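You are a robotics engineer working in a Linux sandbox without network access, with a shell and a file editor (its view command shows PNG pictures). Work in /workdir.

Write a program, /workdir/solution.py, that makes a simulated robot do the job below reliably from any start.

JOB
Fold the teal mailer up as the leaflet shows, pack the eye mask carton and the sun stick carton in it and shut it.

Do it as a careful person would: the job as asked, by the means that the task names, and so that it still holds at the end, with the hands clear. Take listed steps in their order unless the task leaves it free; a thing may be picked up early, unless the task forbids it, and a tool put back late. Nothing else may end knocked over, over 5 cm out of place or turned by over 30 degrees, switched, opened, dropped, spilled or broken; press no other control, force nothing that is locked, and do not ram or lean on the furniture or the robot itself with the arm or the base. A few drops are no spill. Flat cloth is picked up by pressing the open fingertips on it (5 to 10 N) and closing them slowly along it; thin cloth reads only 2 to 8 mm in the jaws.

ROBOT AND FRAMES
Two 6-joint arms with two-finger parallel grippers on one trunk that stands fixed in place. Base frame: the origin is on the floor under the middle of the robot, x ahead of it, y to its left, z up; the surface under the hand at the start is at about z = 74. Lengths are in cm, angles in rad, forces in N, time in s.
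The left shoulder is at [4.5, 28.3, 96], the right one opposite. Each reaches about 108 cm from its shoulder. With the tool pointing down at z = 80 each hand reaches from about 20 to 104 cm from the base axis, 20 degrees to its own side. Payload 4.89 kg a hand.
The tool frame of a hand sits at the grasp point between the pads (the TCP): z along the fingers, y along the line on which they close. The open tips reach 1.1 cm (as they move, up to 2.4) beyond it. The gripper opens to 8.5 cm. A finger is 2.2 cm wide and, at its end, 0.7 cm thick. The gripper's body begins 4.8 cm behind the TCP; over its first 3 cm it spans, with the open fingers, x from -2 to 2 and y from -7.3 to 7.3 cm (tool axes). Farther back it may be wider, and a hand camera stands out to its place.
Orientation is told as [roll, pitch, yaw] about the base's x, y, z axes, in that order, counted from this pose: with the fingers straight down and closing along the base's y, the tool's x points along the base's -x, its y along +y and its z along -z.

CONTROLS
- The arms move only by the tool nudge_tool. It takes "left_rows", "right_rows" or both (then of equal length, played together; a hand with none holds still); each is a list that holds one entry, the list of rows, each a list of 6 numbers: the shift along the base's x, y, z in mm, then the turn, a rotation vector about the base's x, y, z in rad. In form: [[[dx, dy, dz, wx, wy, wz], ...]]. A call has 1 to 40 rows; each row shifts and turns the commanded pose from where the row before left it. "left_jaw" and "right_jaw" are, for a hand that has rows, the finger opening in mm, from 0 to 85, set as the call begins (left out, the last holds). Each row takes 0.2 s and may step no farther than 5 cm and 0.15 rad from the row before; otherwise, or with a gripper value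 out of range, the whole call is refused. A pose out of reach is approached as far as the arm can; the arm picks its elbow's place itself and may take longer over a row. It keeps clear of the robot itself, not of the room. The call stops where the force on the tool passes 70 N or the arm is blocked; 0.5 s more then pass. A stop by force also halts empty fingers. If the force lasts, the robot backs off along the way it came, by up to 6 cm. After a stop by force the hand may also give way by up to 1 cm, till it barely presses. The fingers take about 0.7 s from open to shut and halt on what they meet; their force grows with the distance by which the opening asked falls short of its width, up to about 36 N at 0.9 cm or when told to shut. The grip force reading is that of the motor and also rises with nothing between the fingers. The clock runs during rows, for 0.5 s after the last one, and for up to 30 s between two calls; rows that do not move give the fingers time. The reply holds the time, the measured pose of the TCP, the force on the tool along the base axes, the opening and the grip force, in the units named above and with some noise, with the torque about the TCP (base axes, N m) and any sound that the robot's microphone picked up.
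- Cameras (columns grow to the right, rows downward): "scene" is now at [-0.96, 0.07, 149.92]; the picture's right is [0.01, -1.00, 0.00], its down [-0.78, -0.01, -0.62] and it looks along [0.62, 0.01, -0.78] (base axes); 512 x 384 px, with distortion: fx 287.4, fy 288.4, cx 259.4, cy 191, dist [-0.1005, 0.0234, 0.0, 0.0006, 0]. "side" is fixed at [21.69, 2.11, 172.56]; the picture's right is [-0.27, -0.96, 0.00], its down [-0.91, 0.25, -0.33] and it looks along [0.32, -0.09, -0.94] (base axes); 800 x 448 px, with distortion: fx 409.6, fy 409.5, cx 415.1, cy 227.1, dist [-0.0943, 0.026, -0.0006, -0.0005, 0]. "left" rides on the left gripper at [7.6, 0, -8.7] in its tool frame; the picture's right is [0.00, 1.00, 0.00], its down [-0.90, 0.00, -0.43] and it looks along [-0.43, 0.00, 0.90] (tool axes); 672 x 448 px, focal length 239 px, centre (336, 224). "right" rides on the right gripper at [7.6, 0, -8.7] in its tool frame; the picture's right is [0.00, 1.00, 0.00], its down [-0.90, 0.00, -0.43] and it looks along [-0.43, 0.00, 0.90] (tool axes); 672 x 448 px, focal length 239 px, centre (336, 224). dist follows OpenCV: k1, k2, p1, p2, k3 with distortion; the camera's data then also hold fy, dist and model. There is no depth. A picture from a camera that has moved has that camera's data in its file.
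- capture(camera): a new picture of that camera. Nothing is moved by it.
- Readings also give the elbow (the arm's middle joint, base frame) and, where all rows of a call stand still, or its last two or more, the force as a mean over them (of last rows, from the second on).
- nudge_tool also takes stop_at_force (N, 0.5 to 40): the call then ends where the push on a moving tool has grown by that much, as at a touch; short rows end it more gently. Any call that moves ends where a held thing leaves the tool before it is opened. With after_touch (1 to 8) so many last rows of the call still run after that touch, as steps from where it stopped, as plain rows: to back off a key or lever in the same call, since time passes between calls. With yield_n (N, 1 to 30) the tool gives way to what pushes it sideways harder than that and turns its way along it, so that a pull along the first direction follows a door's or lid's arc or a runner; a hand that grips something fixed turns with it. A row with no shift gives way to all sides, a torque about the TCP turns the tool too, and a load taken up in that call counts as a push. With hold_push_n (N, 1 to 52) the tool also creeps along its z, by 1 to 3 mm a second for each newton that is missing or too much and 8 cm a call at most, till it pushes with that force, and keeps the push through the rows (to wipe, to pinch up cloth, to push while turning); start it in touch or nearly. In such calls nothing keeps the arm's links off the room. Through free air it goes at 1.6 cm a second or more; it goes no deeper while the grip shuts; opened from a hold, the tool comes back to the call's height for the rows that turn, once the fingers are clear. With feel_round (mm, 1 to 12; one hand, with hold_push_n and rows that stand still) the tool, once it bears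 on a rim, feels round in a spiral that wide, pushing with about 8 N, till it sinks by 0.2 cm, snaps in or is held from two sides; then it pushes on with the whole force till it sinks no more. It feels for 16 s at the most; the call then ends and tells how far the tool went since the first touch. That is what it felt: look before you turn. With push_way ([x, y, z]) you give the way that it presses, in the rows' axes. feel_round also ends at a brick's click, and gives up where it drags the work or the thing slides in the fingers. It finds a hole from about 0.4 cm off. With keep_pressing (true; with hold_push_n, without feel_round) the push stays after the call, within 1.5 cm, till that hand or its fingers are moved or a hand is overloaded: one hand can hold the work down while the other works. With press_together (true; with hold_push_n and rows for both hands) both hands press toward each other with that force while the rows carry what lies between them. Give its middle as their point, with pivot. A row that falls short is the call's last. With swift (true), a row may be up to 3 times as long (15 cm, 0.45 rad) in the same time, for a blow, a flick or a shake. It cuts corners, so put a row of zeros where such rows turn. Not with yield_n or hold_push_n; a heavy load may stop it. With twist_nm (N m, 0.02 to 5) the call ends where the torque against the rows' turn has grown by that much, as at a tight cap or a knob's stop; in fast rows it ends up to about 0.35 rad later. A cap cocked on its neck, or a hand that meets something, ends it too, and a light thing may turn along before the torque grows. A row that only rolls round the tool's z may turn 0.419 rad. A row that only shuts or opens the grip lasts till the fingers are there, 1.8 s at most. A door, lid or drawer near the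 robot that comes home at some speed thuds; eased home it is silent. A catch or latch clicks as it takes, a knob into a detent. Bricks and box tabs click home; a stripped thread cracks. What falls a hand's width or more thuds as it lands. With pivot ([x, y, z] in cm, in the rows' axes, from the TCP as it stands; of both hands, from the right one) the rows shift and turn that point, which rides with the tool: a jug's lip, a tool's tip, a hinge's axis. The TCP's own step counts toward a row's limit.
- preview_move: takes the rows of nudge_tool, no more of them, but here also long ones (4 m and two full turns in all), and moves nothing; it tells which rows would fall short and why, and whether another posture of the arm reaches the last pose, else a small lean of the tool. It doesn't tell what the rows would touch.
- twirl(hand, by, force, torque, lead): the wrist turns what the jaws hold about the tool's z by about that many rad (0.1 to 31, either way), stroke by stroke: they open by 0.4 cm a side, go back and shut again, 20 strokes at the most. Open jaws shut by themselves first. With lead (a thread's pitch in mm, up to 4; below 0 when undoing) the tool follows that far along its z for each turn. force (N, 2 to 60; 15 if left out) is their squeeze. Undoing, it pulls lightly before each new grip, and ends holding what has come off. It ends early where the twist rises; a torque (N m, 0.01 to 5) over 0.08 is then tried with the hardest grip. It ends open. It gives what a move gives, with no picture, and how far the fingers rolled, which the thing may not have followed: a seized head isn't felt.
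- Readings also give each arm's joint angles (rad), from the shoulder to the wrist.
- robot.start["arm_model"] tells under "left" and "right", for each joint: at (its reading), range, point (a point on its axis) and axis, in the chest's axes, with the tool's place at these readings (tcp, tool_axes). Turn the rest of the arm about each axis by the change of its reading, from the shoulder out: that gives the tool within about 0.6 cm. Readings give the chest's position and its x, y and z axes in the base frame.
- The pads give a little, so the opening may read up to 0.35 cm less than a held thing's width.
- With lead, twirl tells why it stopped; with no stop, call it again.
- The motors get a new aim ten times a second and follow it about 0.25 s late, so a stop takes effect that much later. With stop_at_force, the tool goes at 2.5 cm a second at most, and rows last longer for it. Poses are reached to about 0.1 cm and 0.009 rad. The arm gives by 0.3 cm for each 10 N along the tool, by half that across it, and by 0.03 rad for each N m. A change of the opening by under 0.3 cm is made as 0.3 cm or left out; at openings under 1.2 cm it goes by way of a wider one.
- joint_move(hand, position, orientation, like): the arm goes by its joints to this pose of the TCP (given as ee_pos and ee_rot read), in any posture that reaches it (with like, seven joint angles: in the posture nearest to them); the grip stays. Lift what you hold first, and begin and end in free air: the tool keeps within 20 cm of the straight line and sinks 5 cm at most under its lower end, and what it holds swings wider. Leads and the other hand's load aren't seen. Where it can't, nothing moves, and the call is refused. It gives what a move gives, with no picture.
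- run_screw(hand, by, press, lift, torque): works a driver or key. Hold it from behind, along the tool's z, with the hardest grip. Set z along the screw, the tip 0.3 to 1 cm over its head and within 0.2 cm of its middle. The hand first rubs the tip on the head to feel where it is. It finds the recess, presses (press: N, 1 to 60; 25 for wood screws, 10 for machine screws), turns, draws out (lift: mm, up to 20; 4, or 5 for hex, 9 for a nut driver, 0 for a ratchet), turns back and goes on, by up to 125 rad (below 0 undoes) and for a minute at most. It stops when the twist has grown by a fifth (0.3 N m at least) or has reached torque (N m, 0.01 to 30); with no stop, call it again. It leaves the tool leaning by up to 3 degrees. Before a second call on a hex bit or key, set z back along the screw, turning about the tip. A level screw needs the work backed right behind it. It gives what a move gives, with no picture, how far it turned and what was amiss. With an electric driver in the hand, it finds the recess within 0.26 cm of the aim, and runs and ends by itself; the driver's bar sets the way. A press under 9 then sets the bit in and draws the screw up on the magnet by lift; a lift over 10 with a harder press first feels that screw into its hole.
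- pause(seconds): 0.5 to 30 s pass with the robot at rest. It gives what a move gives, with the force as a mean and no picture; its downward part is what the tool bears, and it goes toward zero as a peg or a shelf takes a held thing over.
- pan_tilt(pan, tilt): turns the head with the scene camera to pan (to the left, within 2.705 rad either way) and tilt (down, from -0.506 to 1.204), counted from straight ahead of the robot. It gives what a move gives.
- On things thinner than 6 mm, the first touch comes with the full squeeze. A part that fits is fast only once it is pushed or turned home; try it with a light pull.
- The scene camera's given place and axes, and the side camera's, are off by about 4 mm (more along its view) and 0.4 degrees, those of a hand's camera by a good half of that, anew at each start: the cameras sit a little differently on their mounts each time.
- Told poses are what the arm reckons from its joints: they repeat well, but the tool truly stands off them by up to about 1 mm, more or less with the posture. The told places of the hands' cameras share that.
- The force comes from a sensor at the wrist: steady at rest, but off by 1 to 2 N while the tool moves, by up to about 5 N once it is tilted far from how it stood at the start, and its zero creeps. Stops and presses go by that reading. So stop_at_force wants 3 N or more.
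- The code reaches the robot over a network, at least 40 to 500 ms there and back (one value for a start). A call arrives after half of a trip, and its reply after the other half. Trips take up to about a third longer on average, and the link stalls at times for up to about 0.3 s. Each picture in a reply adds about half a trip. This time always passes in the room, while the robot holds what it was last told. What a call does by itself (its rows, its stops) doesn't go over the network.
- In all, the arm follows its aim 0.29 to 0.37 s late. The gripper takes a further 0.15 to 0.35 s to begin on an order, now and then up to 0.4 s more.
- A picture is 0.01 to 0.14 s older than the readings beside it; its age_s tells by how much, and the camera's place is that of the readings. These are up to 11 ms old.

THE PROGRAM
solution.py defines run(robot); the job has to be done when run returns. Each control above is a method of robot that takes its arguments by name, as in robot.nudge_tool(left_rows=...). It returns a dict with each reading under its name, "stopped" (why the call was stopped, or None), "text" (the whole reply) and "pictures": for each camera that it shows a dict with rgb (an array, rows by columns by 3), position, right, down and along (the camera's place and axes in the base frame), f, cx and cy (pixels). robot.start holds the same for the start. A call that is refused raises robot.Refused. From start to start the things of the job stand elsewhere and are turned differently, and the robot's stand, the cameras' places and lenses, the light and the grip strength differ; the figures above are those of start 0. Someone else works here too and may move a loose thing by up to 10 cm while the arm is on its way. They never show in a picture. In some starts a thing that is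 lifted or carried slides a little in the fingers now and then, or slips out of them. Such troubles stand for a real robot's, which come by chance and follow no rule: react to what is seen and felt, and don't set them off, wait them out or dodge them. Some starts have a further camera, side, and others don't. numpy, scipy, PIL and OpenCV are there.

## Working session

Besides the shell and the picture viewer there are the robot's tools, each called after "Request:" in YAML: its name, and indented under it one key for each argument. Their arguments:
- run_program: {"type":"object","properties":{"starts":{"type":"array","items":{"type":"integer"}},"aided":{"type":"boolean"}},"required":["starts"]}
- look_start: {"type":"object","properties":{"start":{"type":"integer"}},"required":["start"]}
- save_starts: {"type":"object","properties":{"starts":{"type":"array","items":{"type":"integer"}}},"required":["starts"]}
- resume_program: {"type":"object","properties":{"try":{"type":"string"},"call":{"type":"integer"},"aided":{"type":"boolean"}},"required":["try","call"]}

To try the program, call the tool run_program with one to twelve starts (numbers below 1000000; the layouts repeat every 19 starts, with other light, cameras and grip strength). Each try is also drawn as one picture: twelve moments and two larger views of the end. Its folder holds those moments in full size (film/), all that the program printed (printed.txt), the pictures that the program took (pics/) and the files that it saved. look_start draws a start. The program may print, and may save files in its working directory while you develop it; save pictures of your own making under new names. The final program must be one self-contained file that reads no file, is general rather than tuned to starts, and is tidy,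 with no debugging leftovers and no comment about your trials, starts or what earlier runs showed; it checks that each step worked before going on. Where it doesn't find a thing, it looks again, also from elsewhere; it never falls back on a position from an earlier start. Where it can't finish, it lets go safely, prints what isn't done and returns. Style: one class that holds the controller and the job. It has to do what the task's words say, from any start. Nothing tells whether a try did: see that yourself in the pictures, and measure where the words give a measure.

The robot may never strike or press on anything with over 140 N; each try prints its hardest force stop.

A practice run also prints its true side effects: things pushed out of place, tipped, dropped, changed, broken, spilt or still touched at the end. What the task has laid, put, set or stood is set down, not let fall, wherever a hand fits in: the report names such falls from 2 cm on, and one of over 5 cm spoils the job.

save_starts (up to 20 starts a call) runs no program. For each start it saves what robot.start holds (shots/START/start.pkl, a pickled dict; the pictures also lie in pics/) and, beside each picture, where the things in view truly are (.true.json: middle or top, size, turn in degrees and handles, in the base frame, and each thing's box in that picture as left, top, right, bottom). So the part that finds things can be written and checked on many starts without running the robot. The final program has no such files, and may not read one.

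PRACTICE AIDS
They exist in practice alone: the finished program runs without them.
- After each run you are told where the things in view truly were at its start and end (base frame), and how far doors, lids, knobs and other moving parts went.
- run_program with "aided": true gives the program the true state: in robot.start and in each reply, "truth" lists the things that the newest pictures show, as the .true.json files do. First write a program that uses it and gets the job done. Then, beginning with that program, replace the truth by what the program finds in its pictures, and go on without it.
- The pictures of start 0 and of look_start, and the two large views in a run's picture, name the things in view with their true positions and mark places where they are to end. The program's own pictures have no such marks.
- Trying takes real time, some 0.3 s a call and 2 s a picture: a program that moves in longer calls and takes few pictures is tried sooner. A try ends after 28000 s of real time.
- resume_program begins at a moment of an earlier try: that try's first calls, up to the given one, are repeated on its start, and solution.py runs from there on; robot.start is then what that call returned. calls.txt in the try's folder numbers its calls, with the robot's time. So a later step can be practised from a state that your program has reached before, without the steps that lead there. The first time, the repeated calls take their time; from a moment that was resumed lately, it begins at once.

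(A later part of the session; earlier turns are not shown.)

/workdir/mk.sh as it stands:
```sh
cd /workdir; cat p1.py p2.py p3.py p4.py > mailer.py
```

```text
truly, parts that move: teal mailer left front ear turns from 90 (shut) to 0 (open) degrees: -0 at the start, -7.8 to 149.9 on the way, 89.4 at the end; teal mailer left inner wall turns from 90 (shut) to 0 (open) degrees: -0 at the start, -0 to 107.4 on the way, 90 at the end; teal mailer left wall top turns from 90 (shut) to 0 (open) degrees: -0 at the start, -0.8 to 99 on the way, 89.3 at the end; teal mailer right inner wall turns from 90 (shut) to 0 (open) degrees: -0 at the start, -0 to 104.2 on the way, 91.6 at the end; teal mailer left outer wall turns from 90 (shut) to 0 (open) degrees: -0 at the start, -0 to 90.4 on the way, 89.5 at the end; teal mailer right wall top turns from 90 (shut) to 0 (open) degrees: -0 at the start, -0 to 98.9 on the way, 87.7 at the end; teal mailer right outer wall turns from 90 (shut) to 0 (open) degrees: -0 at the start, -0 to 90.4 on the way, 89.5 at the end; teal mailer front wall turns from 90 (shut) to 0 (open) degrees: 0 at the start, 0 to 138.6 on the way, 89.1 at the end
The mailer is folded, packed and shut.

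start 73: the program ran to its end; ended at 564 s after 253 calls; force stops 0; side effects: none; picture: runs/049_start73/film.png
truly, at the start (base frame, cm): teal mailer middle [72.7, -27.8, 74.1], turned -26.0 degrees; eye mask carton middle [71.6, 14.6, 74.9], turned 73.0 degrees; teal mailer inside top [72.9, -27.5, 74.3], turned -26.0 degrees; sun stick carton middle [64.9, -45.6, 74.9], turned 39.0 degrees; teal mailer front wall middle [69.3, -34.8, 74.1], turned to 0.0 degrees (shut 90.0, open 0.0); teal mailer left front ear middle [59.3, -29.9, 74.1], turned to -0.0 degrees (shut 90.0, open 0.0); teal mailer right front ear middle [79.3, -39.6, 74.1], turned to -0.0 degrees (shut 90.0, open 0.0); teal mailer left outer wall middle [61.6, -22.4, 74.1], turned to -0.0 degrees (shut 90.0, open 0.0); teal mailer left wall top middle [58.7, -21.0, 74.1], turned to -0.0 degrees (shut 90.0, open 0.0); teal mailer left inner wall middle [55.8, -19.6, 74.1], turned to -0.0 degrees (shut 90.0, open 0.0); teal mailer right outer wall middle [83.7, -33.2, 74.1], turned to -0.0 degrees (shut 90.0, open 0.0); teal mailer left lid wing middle [70.2, -9.3, 74.1], turned to 0.0 degrees (shut 90.0, open 0.0); teal mailer back wall middle [76.2, -20.8, 74.1], turned to -0.0 degrees (shut 90.0, open 0.0); teal mailer left back ear middle [66.1, -16.0, 74.1], turned to 0.0 degrees (shut 90.0, open 0.0); teal mailer right wall top middle [86.7, -34.7, 74.1], turned to -0.0 degrees (shut 90.0, open 0.0); teal mailer right inner wall middle [89.6, -36.1, 74.1], turned to -0.0 degrees (shut 90.0, open 0.0)
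truly, at the end (base frame, cm): teal mailer middle [61.7, 0.0, 74.1], turned -92.0 degrees; eye mask carton middle [61.6, 0.2, 75.2], turned 88.0 degrees; sun stick carton middle [61.9, 0.4, 77.0], turned 89.0 degrees; teal mailer left wall top middle [62.0, 9.0, 80.0], turned to 91.6 degrees (shut 90.0, open 0.0); teal mailer right wall top middle [61.4, -9.0, 80.1], turned to 87.3 degrees (shut 90.0, open 0.0); teal mailer left lid wing middle [62.2, 7.9, 77.7], turned to 97.7 degrees (shut 90.0, open 0.0); teal mailer left outer wall middle [62.1, 9.4, 77.1], turned to 89.5 degrees (shut 90.0, open 0.0); teal mailer left back ear middle [64.8, 8.9, 76.9], turned to 89.4 degrees (shut 90.0, open 0.0); teal mailer left inner wall middle [62.0, 8.7, 77.2], turned to 87.7 degrees (shut 90.0, open 0.0); teal mailer right back ear middle [64.1, -9.1, 76.9], turned to 89.4 degrees (shut 90.0, open 0.0); teal mailer left front ear middle [59.2, 9.1, 77.0], turned to 89.4 degrees (shut 90.0, open 0.0); teal mailer right lid wing middle [61.6, -7.9, 77.7], turned to 96.5 degrees (shut 90.0, open 0.0); teal mailer right outer wall middle [61.4, -9.3, 77.1], turned to 89.5 degrees (shut 90.0, open 0.0); teal mailer right inner wall middle [61.5, -8.6, 77.2], turned to 92.0 degrees (shut 90.0, open 0.0); teal mailer lid middle [61.8, 0.0, 79.8], turned to 91.5 degrees (shut 90.0, open 0.0); teal mailer right front ear middle [58.6, -8.9, 77.0], turned to 89.4 degrees (shut 90.0, open 0.0)
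truly, parts that move: teal mailer front wall turns from 90 (shut) to 0 (open) degrees: 0 at the start, 0 to 138.7 on the way, 89.1 at the end; teal mailer left front ear turns from 90 (shut) to 0 (open) degrees: -0 at the start, -8 to 150.2 on the way, 89.4 at the end; teal mailer right front ear turns from 90 (shut) to 0 (open) degrees: -0 at the start, -8 to 147 on the way, 89.4 at the end; teal mailer left outer wall turns from 90 (shut) to 0 (open) degrees: -0 at the start, -0 to 90.3 on the way, 89.5 at the end; teal mailer left wall top turns from 90 (shut) to 0 (open) degrees: -0 at the start, -0.8 to 99 on the way, 91.6 at the end; teal mailer left inner wall turns from 90 (shut) to 0 (open) degrees: -0 at the start, -0.2 to 107.4 on the way, 87.7 at the end; teal mailer right outer wall turns from 90 (shut) to 0 (open) degrees: -0 at the start, -0 to 90.4 on the way, 89.5 at the end; teal mailer left lid wing turns from 90 (shut) to 0 (open) degrees: 0 at the start, 0 to 165.1 on the way, 97.7 at the end
The mailer is folded, packed and shut.
```

```bash
cd /workdir; cat > odd.sh <<'E'
for d in runs/$1_*; do echo "== $d $(grep '==' $d/log.txt | sed 's/.*Fmax//' | tr '\n' '|')"; grep -v "held thing left\|heard: click\|== \|locate 1\|offset\|picked\|edge True\|stroke True\|calibrate True\|packed.*True\|is folded\|aside" $d/log.txt | cut -c1-170; done
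E
sh odd.sh 049; grep -n -B6 -A12 "70 N" runs/049_start70/log.txt | cut -c1-170
```

```text
== runs/049_start109  4 4| 13 4| 29 9| 4 31| 28 4| 18 15| 9 6| 6 5| 1 2| 1 2| 18 17|
== runs/049_start113  7 8| 16 3| 32 9| 4 29| 32 3| 17 20| 12 6| 6 5| 2 1| 1 1| 20 10|
== runs/049_start64  5 8| 12 4| 28 10| 3 30| 29 3| 13 15| 14 5| 4 7| 1 1| 1 1| 19 13|
== runs/049_start65  6 10| 11 6| 31 10| 2 29| 28 6| 11 11| 11 6| 5 6| 1 1| 1 1| 21 9|
== runs/049_start66  5 5| 12 3| 28 9| 2 26| 27 2| 20 16| 12 5| 5 4| 4 1| 1 1| 18 7|
[220 t486] packed sun stick carton False [ 81.5 -34.4  74.9]
== runs/049_start67  4 8| 12 2| 31 8| 4 31| 31 2| 14 14| 18 6| 5 5| 2 1| 1 1| 21 10|
== runs/049_start68  5 9| 13 2| 30 9| 2 33| 33 3| 13 11| 19 6| 7 6| 2 1| 1 1| 20 10|
== runs/049_start69  6 6| 12 3| 32 7| 3 28| 31 2| 17 12| 12 4| 5 4| 2 1| 1 2| 20 10|
== runs/049_start70  7 6| 15 3| 32 7| 3 32| 32 3| 19 20| 19 7| 4 5| 4 2| 1 2| 21 11|
   call 55 STOP stopped in row 4 (left hand): the force on the tool passed its limit at 70 N (the readings are from after the 
Looking again, as the robot stopped in row 4 (left hand): the force on the tool passed its limit at 70 N (the readings are from after the stop); the commanded pose is now
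[61 t107] locate 0 mis 0.41 (39.4 0.1 74.01 -90.1) err -0.43 -0.04 -1.1 B=33/31
[223 t482] packed eye mask carton False [47.  21.7 74.9]
== runs/049_start71  4 6| 10 3| 29 9| 3 29| 31 3| 20 18| 18 5| 6 5| 2 1| 2 1| 19 8|
== runs/049_start72  5 7| 14 3| 30 9| 3 29| 30 2| 10 13| 14 7| 6 6| 1 1| 1 1| 21 8|
== runs/049_start73  7 5| 13 5| 28 10| 2 30| 29 5| 12 12| 19 8| 5 7| 2 1| 2 1| 19 8|
11-[39 t60] calibrate True [0.09 0.28 0.  ] [ 0.42 -0.2   0.  ] pose [ 39.43  -0.02  74.01 -90.27] [ 0.03 -0.12  0.01 -0.27]
12-[39 t60] edge True 38.04 -0.18
13-[39 t60] == 0 put the blank at the table's edge Fmax 7 6
14-   call 47 STOP stopped in row 1 (left hand): the held thing left the tool; the commanded pose is now the measured one
15-[52 t89] locate 1 mis 0.01 (39.4 0.1 74.01 -90.1) err -0.03 -0.04 -0.1 B=33/32 lid=1/1
16-[52 t89] == 1 raise the back wall Fmax 15 3
17:   call 55 STOP stopped in row 4 (left hand): the force on the tool passed its limit at 70 N (the readings are from after the 
18:Looking again, as the robot stopped in row 4 (left hand): the force on the tool passed its limit at 70 N (the readings are from after the stop); the commanded pose is 
19-[61 t107] locate 0 mis 0.41 (39.4 0.1 74.01 -90.1) err -0.43 -0.04 -1.1 B=33/31
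20-[61 t107] locate 1 mis 0.01 (39.8 0.0 74.01 -89.3) err 0.03 -0.07 -0.3 B=32/31 F=7/1
21-   call 74 STOP stopped in row 3 (left hand): the held thing left the tool; the commanded pose is now the measured one
22-[79 t162] locate 1 mis 0.00 (40.1 -0.1 74.01 -88.2) err 0.02 -0.08 -0.2 B=80/80 F=80/78
23-[79 t162] == 2 crease the front and back walls Fmax 32 7
24-[95 t200] locate 1 mis 0.00 (40.2 -0.0 74.01 -88.1) err 0.07 -0.01 -0.1 B=74/73 F=76/74
25-[95 t200] == 3 fold the left ears in Fmax 3 32
26-[115 t250] locate 1 mis 0.00 (40.2 -0.1 74.01 -88.2) err 0.03 -0.06 -0.2 B=80/80 F=83/81
27-[115 t250] == 4 fold the right ears in Fmax 32 3
28-   call 136 heard: click
29-[147 t308] locate 1 mis 0.00 (39.7 -0.3 74.01 -91.6) err 0.08 -0.22 0.4 B=89/88 F=91/89
30-[147 t308] == 5 roll the right wall in Fmax 19 20
```

```bash
cd /workdir; ls; ls runs | tail -30
```

```text
__pycache__
c1.py
c10.py
c11.py
c12.py
c13.py
c14.py
c15.py
c16.py
c17.py
c18.py
c19.py
c2.py
c20.py
c21.py
c22.py
c3.py
c4.py
c5.py
c6.py
c7.py
c8.py
c9.py
core.py
dev.py
devsol.py
e1.py
ed.py
f.sh
kin.py
l
lall.sh
lib0.py
lib1.py
looks.py
lrun.py
lsim.py
mailer.py
mk.sh
mock.py
mont.py
odd.sh
old
p1.py
p2.py
p3.py
p4.py
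pics
pv.py
pvs.py
runs
shots
solution.py
start0
steps.py
t1.py
t2.py
t3.py
t4.py
t5.py
t6.py
t7.py
tab.py
tab2.py
v
vis.py
047_start58
047_start59
047_start60
047_start61
047_start62
047_start63
048_start102
048_start103
048_start104
048_start105
048_start106
048_start107
048_start108
048_start109
048_start110
048_start111
048_start112
048_start113
049_start109
049_start113
049_start64
049_start65
049_start66
049_start67
049_start68
049_start69
049_start70
049_start71
049_start72
049_start73
```

```bash
cd /workdir; sh mk.sh; cat mailer.py | head -620
```

```text
"""Folds the flat teal mailer as the leaflet shows, packs both cartons in it and shuts it.

Lengths are in cm and angles in degrees. Most places are told in the mailer's own frame: the origin
is on the table under the middle of its floor, X points to its right and Y towards its lid. Hands
and sides are numbered -1 (left) and 1 (right).
"""
import contextlib
import math
import re

import cv2
import numpy as np
from scipy.linalg import block_diag
from scipy.ndimage import map_coordinates
from scipy.optimize import least_squares
from scipy.spatial.transform import Rotation

X, Y, Z = np.eye(3)
HANDS = {-1: 'left', 1: 'right'}
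DOWN = np.diag([-1., 1., -1.])      # the tool's axes at zero roll, pitch and yaw
TIP = 2.4                           # how far the shut fingertips reach beyond the TCP
CELL = .5                           # the table map's grid ...
GRID = np.stack(np.meshgrid(np.arange(10, 135, CELL), np.arange(-95, 95, CELL), indexing='ij'), -1)

# Panel: its parent, a point on its crease, the crease's axis and its outline in the flat blank.
# A panel of the right side has a mirror image on the left; one in the middle is told by its half.
MIDDLE_PANELS = {
    'floor': (None, (0, 0), X, [(9.3, -4.9), (9.3, 4.9)]),
    'front': ('floor', (0, -4.9), -X, [(9, -10.82), (9, -4.9)]),
    'back': ('floor', (0, 4.9), X, [(9, 4.9), (9, 10.82)]),
    'lid': ('back', (0, 10.82), X, [(8.2, 10.82), (8.2, 20.27)]),
    'tuck': ('lid', (0, 20.27), X, [(7.8, 20.27), (7.8, 23.5), (7.2, 24.9), (5.8, 25.52)])}
SIDE_PANELS = {
    'front ear': ('front', (8.98, 0), -Y, [(9, -5.3), (13.5, -5.3), (13.5, -9), (11, -10.6), (9, -10.6)]),
    'back ear': ('back', (8.98, 0), -Y, [(9, 5.3), (13.5, 5.3), (13.5, 9), (11, 10.6), (9, 10.6)]),
    'outer wall': ('floor', (9.32, 0), -Y, [(9.32, -5.05), (15.23, -5.05), (15.23, 5.05), (9.32, 5.05)]),
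    'wall top': ('outer wall', (15.23, 0), -Y, [(15.23, -4.65), (15.9, -4.65), (15.9, 4.65), (15.23, 4.65)]),
    'inner wall': ('wall top', (15.9, 0), -Y, [(15.9, -4.6), (21.62, -4.35), (21.62, 4.35), (15.9, 4.6)]),
    'wing': ('lid', (8.2, 0), -Y, [(8.2, 11.15), (10, 11.65), (12, 13.5), (13.2, 15.2), (13.2, 17.5),
                                   (11.5, 18.8), (8.2, 19.7)])}
CORNER = np.array([13.5, 5.05, 0])      # the inner corner between a side wall and an ear
INSET = 1.5                             # the floor's middle lies this far from the table's edge for folding
RUN_UP = 7                              # the length of the last push to that place
# Carton: its colour, length and width. Both are 1.8 high; they are packed in this order.
CARTONS = {'eye mask carton': ('green', 11.5, 5.2), 'sun stick carton': ('orange', 9.5, 3.)}


def sin(angle):
    return math.sin(math.radians(angle))


def cos(angle):
    return math.cos(math.radians(angle))


def wrap(angle, period=360):
    return (angle + period / 2) % period - period / 2


def unit(vector):
    return np.asarray(vector, float) / np.linalg.norm(vector)


def turn(axis, angle):
    return cv2.Rodrigues(unit(axis) * math.radians(angle))[0]


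def blend(a, b, share):
    return Rotation.from_rotvec(Rotation.from_matrix(b @ a.T).as_rotvec() * share).as_matrix() @ a


def lean(tilt, toward, camera):
    """A tool whose wrist leans by tilt toward one azimuth (0 is +X, 90 is +Y), its camera at another."""
    return turn([-sin(toward), cos(toward), 0], tilt) @ turn(Z, camera + 180) @ DOWN


def side(k, azimuth):
    """An azimuth of the right side, mirrored for the left."""
    return azimuth if k > 0 else 180 - azimuth


def bulge(tool, normal):
    """How far the shut fingertips stand out from their middle along a normal."""
    return 1.1 * abs(tool[:, 0] @ normal) + .7 * abs(tool[:, 1] @ normal)


def touching(point, tool, normal=Z, gap=0.):
    """The pose in which the shut fingertips touch a face at a point."""
    return np.array(point, float) + normal * (bulge(tool, normal) + gap), tool


def opened(point, tool, width):
    """The pose that has a point midway between the fingertips of open jaws, which reach less far."""
    return np.array(point, float) + tool[:, 2] * (5.72 - math.sqrt(5.75 ** 2 - (width / 2 - .55) ** 2)), tool


def levering(edge, normal, tool, depth, gap=0.):
    """The pose in which the shut fingers bear on a flap's face, reaching by depth past its edge."""
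    fingers = tool[:, 2]
    across = fingers @ normal
    if across > 0:
        return touching(edge + fingers * depth, tool, unit(normal - fingers * across), .15 + gap)
    return touching(edge + unit(fingers - normal * across) * depth, tool, normal, .15 + gap)


def panels(folds):
    """The mailer's panels as polygons in its frame, folded by the angles given under their names."""
    flat = {name: (parent, point, axis, half + [(-x, y) for x, y in half[::-1]])
            for name, (parent, point, axis, half) in MIDDLE_PANELS.items()}
    for k, hand in HANDS.items():
        for name, (parent, point, axis, outline) in SIDE_PANELS.items():
            flat[f'{hand} {name}'] = (parent if parent in MIDDLE_PANELS else f'{hand} {parent}',
                                      (k * point[0], 0), k * axis, [(k * x, y) for x, y in outline])
    frames, polygons = {None: (np.eye(3), .15 * Z)}, []
    for name, (parent, point, axis, outline) in flat.items():
        axes, origin = frames[parent]
        folded = axes @ turn(axis, folds.get(name, 0))
        origin = origin + (axes - folded)[:, :2] @ point
        frames[name] = folded, origin
        polygons.append(origin + np.array(outline) @ folded[:, :2].T)
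    return polygons


def along_outline(polygon, spacing):
    """Points along a polygon's edges, as weights of its corners."""
    corners = np.eye(len(polygon))
    return np.vstack([np.linspace(corners[i - 1], corners[i], endpoint=False,
                                  num=math.ceil(np.linalg.norm(polygon[i] - polygon[i - 1]) / spacing))
                      for i in range(len(polygon))])


def placed(points, poses):
    """Points of the mailer's frame in the base frame, for poses (x, y, table height, yaw)."""
    poses = np.asarray(poses, float)[..., None, :]
    c, s = np.cos(np.radians(poses[..., 3])), np.sin(np.radians(poses[..., 3]))
    x, y, z = np.asarray(points, float).T
    return poses[..., :3] + np.stack([c * x - s * y, s * x + c * y, z + 0 * c], -1)


def distance_to(mask):
    return cv2.distanceTransform((~mask).astype(np.uint8), cv2.DIST_L2, cv2.DIST_MASK_PRECISE)


def despeckled(mask, size):
    return cv2.morphologyEx(mask.astype(np.uint8), cv2.MORPH_OPEN, np.ones((size, size))) > 0


def sample(image, pixels, outside=0):
    """An image's values at (column, row) places."""
    column, row = np.moveaxis(np.rint(pixels).astype(int), -1, 0)
    inside = (column >= 0) & (column < image.shape[1]) & (row >= 0) & (row < image.shape[0])
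    return np.where(inside, image[row * inside, column * inside], outside)


def on_map(layer, points):
    """A layer of the table map at places in the base frame."""
    return sample(layer, (np.asarray(points)[..., 1::-1] - GRID[0, 0, ::-1]) / CELL)


class MailerPacker:
    def __init__(self, robot):
        self.robot = robot
        self.reading = robot.start
        self.aim = {k: self.measured(k) for k in HANDS}
        self.pose = np.array([0, 0, 74., -90])      # the mailer: x, y, table height, yaw
        self.folds = {}                             # its creases' angles
        self.wood = {k: np.array([.22, -.26]) for k in HANDS}
        self.camera_error = {k: np.zeros(3) for k in HANDS}
        self.edge = self.table = self.clutter = None
        self.cartons = {}                           # where each was last seen: x, y, yaw
        self.carrying = None
        self.clicks = 0

    # ---- Moving ----

    def measured(self, k):
        hand = HANDS[k]
        return (np.array(self.reading[hand + '_ee_pos'], float),
                Rotation.from_euler('xyz', self.reading[hand + '_ee_rot']).as_matrix() @ DOWN)

    def to_base(self, tip, tool):
        """The TCP's pose for a pose of the shut fingertips in the mailer's frame."""
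        axes = turn(Z, self.pose[3])
        return self.pose[:3] + axes @ (np.array(tip, float) - tool[:, 2] * TIP), axes @ tool

    def to_mailer(self, tcp, tool):
        axes = turn(Z, self.pose[3])
        return axes.T @ (tcp + tool[:, 2] * TIP - self.pose[:3]), axes.T @ tool

    def width(self, k):
        return self.reading[HANDS[k] + '_width']

    def load(self, k):
        """The force with which this hand presses down."""
        return self.reading[HANDS[k] + '_force'][2]

    @staticmethod
    def coordinates(k, tcp, tool):
        """A pose as its place, its lean and its roll, the roll within the range of this wrist."""
        tilt = np.cross(-Z, tool[:, 2]) / np.sinc(math.acos(np.clip(-tool[2, 2], -1, 1)) / math.pi)
        camera = cv2.Rodrigues(-tilt)[0] @ tool[:, 0]
        roll = 20 * k + wrap(math.degrees(math.atan2(-camera[1], -camera[0])) - 20 * k)
        return np.r_[tcp, tilt, math.radians(roll)]

    def rows(self, paths, step, swing):
        """Each hand's poses row by row along its path, and the number of the leg that each row is on."""
        poses, legs = {k: [self.aim[k]] for k in paths}, []
        for leg in range(max(map(len, paths.values()))):
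            ends = {k: (self.coordinates(k, *poses[k][-1]), self.coordinates(k, *path[min(leg, len(path) - 1)]))
                    for k, path in paths.items()}
            count = math.ceil(max(max(np.linalg.norm((b - a)[:3]) / step, 1.05 * np.linalg.norm((b - a)[3:]) / swing, 1)
                                  for a, b in ends.values()))
            legs += [leg] * count
            for k, (a, b) in ends.items():
                poses[k] += [(q[:3], cv2.Rodrigues(q[3:6])[0] @ turn(Z, math.degrees(q[6])) @ DOWN)
                             for q in np.linspace(a, b, count + 1)[1:]]
        return poses, legs

    def move(self, paths, jaws=None, step=4.5, swing=.13):
        """Leads the hands together through their lists of TCP poses, by step cm or swing rad a row."""
        poses, legs = self.rows(paths, step, swing)
        for first in range(0, len(legs), 40):
            order = {HANDS[k] + '_jaw': 10 * width for k, width in (jaws or {}).items()}
            for k, path in poses.items():
                order[HANDS[k] + '_rows'] = [[
                    np.r_[10 * (b[0] - a[0]), Rotation.from_matrix(b[1] @ a[1].T).as_rotvec()].tolist()
                    for a, b in zip(path[first:], path[first + 1:first + 41])]]
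            self.reading = self.robot.nudge_tool(**order)
            text, stop = self.reading['text'], self.reading['stopped']
            self.clicks += 'click' in text
            short = [k for k in paths if f'{HANDS[k]} hand out of reach' in text]
            if not stop and not short:
                self.aim.update({k: path[:first + 41][-1] for k, path in poses.items()})
                continue
            rest = {k: [self.aim[k]] for k in HANDS if stop}
            self.aim.update({k: self.measured(k) for k in (HANDS if stop else paths)})
            if stop and ('held thing' not in stop or self.carrying):
                raise InterruptedError(stop)
            # A flap that slides off open fingers is reported as lost, too. A pose out of reach is left out.
            leg = legs[first + int(re.search(r'row (\d+)', stop or text)[1]) - 1]
            for k, path in paths.items():
                rest[k] = path[leg + 1:] or [self.aim[k]] if k in short else path[leg:] or path[-1:]
            if any(leg + 1 < len(path) or k not in short for k, path in paths.items()):
                self.move(rest, jaws, step, swing)
            return

    def go(self, k, *path, jaw=None, **pace):
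        """Leads one hand through fingertip poses in the mailer's frame."""
        self.move({k: [self.to_base(*pose) for pose in path]}, None if jaw is None else {k: jaw}, **pace)

    def go_both(self, left, right, jaws=None, **pace):
        self.move({k: [self.to_base(*pose) for pose in path] for k, path in ((-1, left), (1, right))}, jaws, **pace)

    def here(self, k):
        return self.to_mailer(*self.aim[k])

    def shift(self, k, *steps, **pace):
        tip, tool = self.here(k)
        self.go(k, *[(tip + offset, tool) for offset in np.cumsum(steps, axis=0)], **pace)

    def jaw(self, k, width):
        self.move({k: [self.aim[k]] * 4}, {k: width})

    def wait(self, seconds):
        self.reading = self.robot.pause(seconds=seconds)

    def settle(self, *hands):
        """Takes the poses at which free hands have come to rest as their aims, so that no offset builds up."""
        self.wait(.5)
        self.aim.update({k: self.measured(k) for k in hands})

    def withdraw(self, places):
        """Lifts the hands straight up, then takes them to these places (x, y, height above the table)."""
        paths = {}
        for k, (x, y, height) in places.items():
            tcp, tool = self.aim[k]
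            paths[k] = [(np.r_[tcp[:2], max(tcp[2], self.pose[2] + 16)], tool),
                        (np.array([x, y, self.pose[2] + height]), DOWN)]
        self.move(paths, {k: 0 for k in places})
        self.settle(*places)

    # ---- Seeing ----

    def view(self, k):
        """A picture of this hand's camera, its pixels sorted by their hue beside the table's."""
        picture = self.robot.capture(camera=HANDS[k])['pictures'][HANDS[k]]
        rgb = cv2.GaussianBlur(picture['rgb'].astype(np.float32), (0, 0), .7) + 4
        hue, light = np.log(rgb[..., ::2] / rgb[..., 1:2]), rgb[..., 1]
        warm = (hue[..., 0] > .08) & (hue[..., 1] < -.12) & (light > 55)
        if warm.mean() > .15:
            self.wood[k] = np.median(hue[warm], axis=0)
        red, blue = np.moveaxis(hue - self.wood[k], -1, 0)
        teal = (red < -.58) & (blue > .1) & (blue < .45) & (light > 26)
        teal |= (red < -.34) & (blue > .07) & (light > 26) & (distance_to(teal) < 2.5)       # its blurred border
        hidden = ~teal & (light < 58)       # the grippers are black
        lit = ~teal & ~hidden
        return dict(eye=picture['position'] + self.camera_error[k], focus=picture['f'],
                    axes=np.array([picture['right'], picture['down'], picture['along']]),
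                    centre=np.array([picture['cx'], picture['cy']]),
                    teal=teal, hidden=hidden, black=(light < 34) & (red > -.58),
                    wood=lit & (np.hypot(red, blue) < .11),
                    green=lit & (red < -.27) & (red > -.56) & (red + blue < -.12),
                    orange=lit & (red > -.2) & (blue < -.14),
                    white=lit & (light > 185) & (red < -.13) & (blue > .06))

    def views(self):
        return [self.view(k) for k in HANDS]

    @staticmethod
    def project(view, points):
        seen = (points - view['eye']) @ view['axes'].T
        return view['centre'] + view['focus'] * seen[..., :2] / np.maximum(seen[..., 2:], 1)

    @staticmethod
    def unproject(view, pixels, z):
< truncated lines 316-354 >
...views:
            coloured = despeckled(view[colour], 3)
            height = view['eye'][2] - self.pose[2]
            band = view['white'] & (distance_to(coloured) < 2 * view['focus'] / height)
            body = cv2.morphologyEx((coloured | band).astype(np.uint8), cv2.MORPH_CLOSE, np.ones((5, 5)))
            in_sight = distance_to(np.pad(view['black'][1:-1, 1:-1], 1, constant_values=True)) > 3
            for contour in cv2.findContours(body, cv2.RETR_EXTERNAL, cv2.CHAIN_APPROX_NONE)[0]:
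                outline = self.unproject(view, contour[:, 0], self.pose[2] + .9)[:, :2]
                middle, (long, short), yaw = cv2.minAreaRect(outline.astype(np.float32))
                if long < short:
                    long, short, yaw = short, long, yaw + 90
                slant = np.linalg.norm(middle - view['eye'][:2]) / height
                whole = np.mean(sample(in_sight, contour[:, 0])) > .9
                if whole and slant < 1.4 and on_map(self.table, middle) \
                        and -1 < long - length < 1.2 + 2 * slant and -1.3 < short - width < 1.2 + 2 * slant:
                    found.append((slant, *middle, yaw))
        if found:
            self.cartons[name] = np.array(min(found)[1:])
        return bool(found)

    def offset_in_jaws(self, name, k):
        """How far the gripped carton sits off the fingers' middle, toward the hand's camera."""
        colour, length, width = CARTONS[name]
        view, (tcp, tool) = self.view(k), self.measured(k)
        offsets = np.arange(-7, 7.1, .25)
        top = [(x * length, y * width, 1.4) for x in np.linspace(-.5, .5, 45) for y in np.linspace(-.25, .25, 7)]
        points = tcp + (top + offsets[:, None, None] * X) @ tool.T
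        return offsets[sample(2 * view[colour] + view['hidden'] - 1, self.project(view, points)).sum(1).argmax()]

    def search_mailer(self, views, folds, span, spin):
        """The rough pose, within span cm and spin degrees of the last, that covers most teal."""
        offsets, yaws = np.arange(-span, span + 1, 2.5), np.arange(-spin, spin + 1, 10)
        poses = self.pose + np.stack(np.meshgrid(offsets, offsets, [0], yaws), -1).reshape(-1, 4)
        poses = poses[on_map(self.table, poses) > 0]
        points = np.vstack([np.vstack([p.mean(axis=0), .3 * p.mean(axis=0) + .7 * along_outline(p, 6) @ p])
                            for p in panels(folds)])
        score = sum(sample(2 * view['teal'] + view['hidden'] - 1, self.project(view, placed(points, poses))).sum(1)
                    for view in views)
        return poses[score.argmax()]

    def silhouette(self, view, pose, folds):
        shape = np.zeros(view['teal'].shape, np.uint8)
        for polygon in panels(folds):
            cv2.fillPoly(shape, [np.rint(self.project(view, placed(polygon, pose))).astype(np.int32)], 1)
        return cv2.morphologyEx(shape, cv2.MORPH_CLOSE, np.ones((7, 7))) > 0

    def lies_flat(self, views, crease):
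        """Whether teal shows where it could only be if this crease were not folded."""
        seen = np.concatenate([view['teal'][self.silhouette(view, self.pose, {**self.folds, crease: 0})
                                            & (distance_to(self.silhouette(view, self.pose, self.folds)) > 3)]
                               for view in views])
        return seen.sum() > 15 + .5 * len(seen)

    def fit_mailer(self, views, pose, folds, loose=()):
        """Fits the mailer's outline to the teal. Gives the pose, the folds and the share that misfits."""
        def unpack(values):
            return np.r_[values[:2], pose[2], values[2]], {**folds, **dict(zip(loose, values[3:]))}

        def outline(values):
            where, angles = unpack(values)
            return placed(weights @ np.vstack(panels(angles)), where)

        def misfit(values):
            points = outline(values)
            gaps = [map_coordinates(gap, self.project(view, points[use]).T[::-1], order=1, mode='nearest')
                    * ((points[use] - view['eye']) @ view['axes'][2]) / view['focus']
                    for view, gap, use in zip(views, distances, used)]
            return np.concatenate([*gaps, (values - first)[3:] / 200])

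        weights = block_diag(*[along_outline(p, .7) for p in panels({})])
        distances = [distance_to(view['teal']) - distance_to(~view['teal'] & ~view['hidden']) for view in views]
        first = values = np.array([*pose[[0, 1, 3]], *(folds.get(name, 0) for name in loose)], float)
        for scale in (2, 1, .5, .25, .15):
            used = []
            for view in views:
                rim = (distance_to(~self.silhouette(view, *unpack(values))) < 2.1) & (distance_to(view['hidden']) > 2)
                used.append(sample(rim, self.project(view, outline(values))) > 0)
            if sum(map(np.sum, used)) < 40:
                return pose, folds, 1.
            values = least_squares(misfit, values, loss='cauchy', f_scale=scale, diff_step=1e-4, max_nfev=12).x
        return *unpack(values), np.mean(abs(misfit(values)) > 1.1)

    def locate(self, views, folds, loose=(), span=12, spin=30):
        """Updates the mailer's pose and the loose creases' angles if it is seen to be folded about like this."""
        fit = self.fit_mailer(views, self.pose, folds, loose)
        if fit[2] > .12:
            found = self.fit_mailer(views, self.search_mailer(views, folds, span, spin), folds, loose)
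            fit = min(fit, found, key=lambda result: result[2])
        if fit[2] < .25:
            self.pose, self.folds = fit[:2]
        return fit[2] < .25

    def look_over_table(self):
        """Yields the views of both hands from one place after another, high over the table."""
        for x, y in ((58, 24), (70, 14), (48, 42)):
            self.withdraw({k: (x, -k * y, 44) for k in HANDS})
            yield self.views()

    def look_at_mailer(self):
        self.withdraw({k: (self.pose[0] + 5.5 + 2 * k, self.pose[1] - 17 * k, 30) for k in HANDS})
        views = self.views()
        for name in CARTONS:
            self.find_carton(name, views)
        return views

    def survey(self):
        """Finds the table, the flat blank and the cartons; all else on the table is clutter."""
        for views in self.look_over_table():
            if not self.map_table(views):
                continue
            self.pose[:2] = GRID[self.table].mean(axis=0)
            if self.locate(views, {}, (), 55, 180) and all([self.find_carton(name, views) for name in CARTONS]):
                own = self.sweep([self.pose]) | np.any([self.carton_gap(name, GRID) < 1.5 for name in CARTONS], axis=0)
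                clutter = self.clutter & (distance_to(own) * CELL > 1.5) & (distance_to(~self.table) * CELL > 2)
                self.clutter = despeckled(clutter, 3)
                return
        raise RuntimeError('the table, the flat mailer and both cartons could not be found')

    # ---- Handling the cartons ----

    def carton_gap(self, name, points):
        """How far places on the table are from a carton."""
        x, y, yaw = self.cartons[name]
        local = abs((points[..., :2] - (x, y)) @ turn(Z, yaw)[:2, :2]) - np.array(CARTONS[name][1:]) / 2
        return np.linalg.norm(np.maximum(local, 0), axis=-1)

    def seek_carton(self, name):
        if not any(self.find_carton(name, views) for views in self.look_over_table()):
            raise RuntimeError(f'the {name} could not be found')

    def over_carton(self, name, place, roll, height):
        """The TCP's pose when the carton in the jaws has its bottom at this height over the table."""
        tip, tool = opened([*place[:2], self.pose[2] + height + .8], turn(Z, roll) @ DOWN, CARTONS[name][2])
        return tip + TIP * Z, tool

    def pick_up(self, name):
        """Takes a carton by its long sides, after a last look from just above it. Gives the hand."""
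        width, confirmed = CARTONS[name][2], False
        for _ in range(6):
            place = self.cartons[name]
            if self.folds and np.all(abs((place[:2] - self.pose[:2]) @ turn(Z, self.pose[3])[:2, :2]) < (10, 6)):
                raise RuntimeError(f'the {name} is caught on the mailer')
            k = 1 if place[1] < self.pose[1] else -1
            tcp, tool = self.over_carton(name, place, 50 * k + wrap(place[2] - 50 * k, 180), 6)
            above = [(np.r_[tcp[:2], self.aim[k][0][2]], tool)] if self.aim[k][0][2] > tcp[2] + 5 else []
            self.move({k: above + [(tcp, tool)]}, {k: min(8.5, width + 3.5)})
            if not self.find_carton(name, [self.view(k)]) and not confirmed:
                self.seek_carton(name)
                confirmed = math.dist(self.cartons[name][:2], place[:2]) < 1.5
                continue
            confirmed = False
            change = self.cartons[name] - place
            if np.linalg.norm(change[:2]) > 1.5 or abs(wrap(change[2], 180)) > 10:
                continue
            place, roll = self.cartons[name], 50 * k + wrap(place[2] - 50 * k, 180) + wrap(change[2], 180)
            unloaded = self.load(k)
            self.move({k: [self.over_carton(name, place, roll, height) for height in (2.5, .7)]}, step=2)
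            if self.load(k) - unloaded < 4:
                self.move({k: [self.over_carton(name, place, roll, 0)]})
                self.jaw(k, width - .5)
                if abs(self.width(k) - width) < .4 and abs(self.offset_in_jaws(name, k)) < 1.6:
                    self.carrying = k
                    return k
            self.jaw(k, min(8.5, width + 3.5))
            self.move({k: [self.over_carton(name, place, roll, 6)]})
        raise RuntimeError(f'the {name} could not be gripped')

    def carry(self, name, k, path, **pace):
        """Carries the carton along TCP poses. If it gets lost, opens the jaws and says False."""
        try:
            self.move({k: path}, **pace)
            if abs(self.width(k) - CARTONS[name][2]) < .4:
                return True
        except InterruptedError as stop:
            if 'held thing' not in str(stop):
                raise
        self.carrying = None
        return False

    def set_aside(self, name, swept):
        """Moves a carton to the nearest bare place that is well clear of the blank's way."""
        room = np.hypot(*CARTONS[name][1:]) / 2
        for _ in range(3):
            k = self.pick_up(name)
            place = self.cartons[name]
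            spare = np.min([distance_to(swept) * CELL - room - 3.5, distance_to(self.clutter) * CELL - room - 3,
                            distance_to(~self.table) * CELL - room - 2.5,
                            *(self.carton_gap(other, GRID) - room - 4 for other in CARTONS if other != name),
                            88 - self.stretch(k, GRID), k * (self.pose[1] - GRID[..., 1])], axis=0)
            merit = 20 * np.minimum(spare, 0) - np.linalg.norm(GRID - place[:2], axis=-1)
            spot = GRID.reshape(-1, 2)[merit.argmax()]
            roll = math.degrees(self.coordinates(k, *self.aim[k])[-1])
            path = [self.over_carton(name, place, roll, 2.2), self.over_carton(name, spot, 0, 2.2)]
            if self.carry(name, k, path, step=3) and self.carry(name, k, [self.over_carton(name, spot, 0, 0)], step=.6):
                self.carrying = None
                self.jaw(k, min(8.5, CARTONS[name][2] + 2))
                self.move({k: [self.over_carton(name, spot, 0, 9)]})
                if self.find_carton(name, [self.view(k)]):
                    return
            self.seek_carton(name)
        raise RuntimeError(f'the {name} could not be set aside')

    def make_room(self, path):
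        """Sets aside any carton that lies in the mailer's way or close to its last pose."""
        swept, last = self.sweep(path), self.sweep(path[-1:])
        for name in CARTONS:
            if self.carton_gap(name, GRID[swept]).min() < 1.2 or self.carton_gap(name, GRID[last]).min() < 2.7:
                self.set_aside(name, swept)

    # ---- Putting the blank at the table's edge, where fingers can get under its flaps ----

    @staticmethod
    def stretch(k, points):
        """How far places are from the axis about which this arm swings."""
        return np.linalg.norm(points[..., :2] - (6, -42 * k), axis=-1)

    def sweep(self, poses):
        """The part of the table map that the mailer covers in these poses."""
        covered = np.zeros(GRID.shape[:2], np.uint8)
        for polygon in panels(self.folds):
            for corners in placed(polygon, poses):
                cv2.fillPoly(covered, [np.rint((corners[:, 1::-1] - GRID[0, 0, ::-1]) / CELL).astype(np.int32)], 1)
        return covered > 0

    def inset(self, points):
        """How far places are behind the table's front edge."""
        return points[..., 0] - self.edge[0] - self.edge[1] * points[..., 1]

    def folding_place(self, y):
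        return np.array([self.edge[0] + self.edge[1] * y + INSET, y, self.pose[2],
                         self.pose[3] + wrap(-90 - math.degrees(math.atan(self.edge[1])) - self.pose[3])])

    def packing_place(self):
        """Wholly on the table, but within reach."""
        place = self.folding_place(0)
        return place + (np.clip(62 - place[0], 5.7, 8.5), 0, 0, 0)

    @staticmethod
    def cage(yaw):
        """The two opposite inner corners of the blank that lie most to the left and the right."""
        corner = min((CORNER * (i, j, 1) for i in HANDS for j in HANDS), key=lambda c: (turn(Z, yaw) @ c)[1])
        return {k: k * corner for k in HANDS}

    def plan_slide(self):
        """Poses that lead the blank to its folding place clear of other things, and of the cartons if they can.

        Gives them, how many of them make the next stroke, and the corners to hold in it."""
        first, square = self.pose, self.folding_place(0)[3]
        regrip = square + math.copysign(88, first[3] - square) if abs(first[3] - square) > 98 else square
        cages = self.cage((first[3] + regrip) / 2), self.cage((regrip + square) / 2)
        outline = np.vstack([along_outline(p, 3) @ p for p in panels({})])
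        outline = outline[np.maximum(abs(outline[:, 0]) - 9.4, abs(outline[:, 1] - 5) - 15.5) > 0]
        room = distance_to(self.clutter) * CELL

        def poses(plan):
            goal = self.folding_place(np.clip(plan[0], -2, 2))
            last = goal + (RUN_UP, 0, 0, 0)
            shares = np.sort(np.clip(plan[1:3] / 30 + (.3, .7), 0, 1))
            bends = [first + (last - first) * share + (*offset, 0, 0)
                     for share, offset in zip(shares, (plan[3:5], plan[5:]))]
            keys = [first, *bends, last]
            return np.vstack([*(np.linspace(a, b, 12, endpoint=False) for a, b in zip(keys, keys[1:])), last, goal])

        def costs(paths):
            points = placed(outline, paths)
            early = (abs(paths[:, :-1, 3:] - square) > abs(regrip - square))
            tight = np.maximum(0, 3 - np.where(on_map(self.table, points), on_map(room, points), 3)).max(-1)[:, :-1]
```

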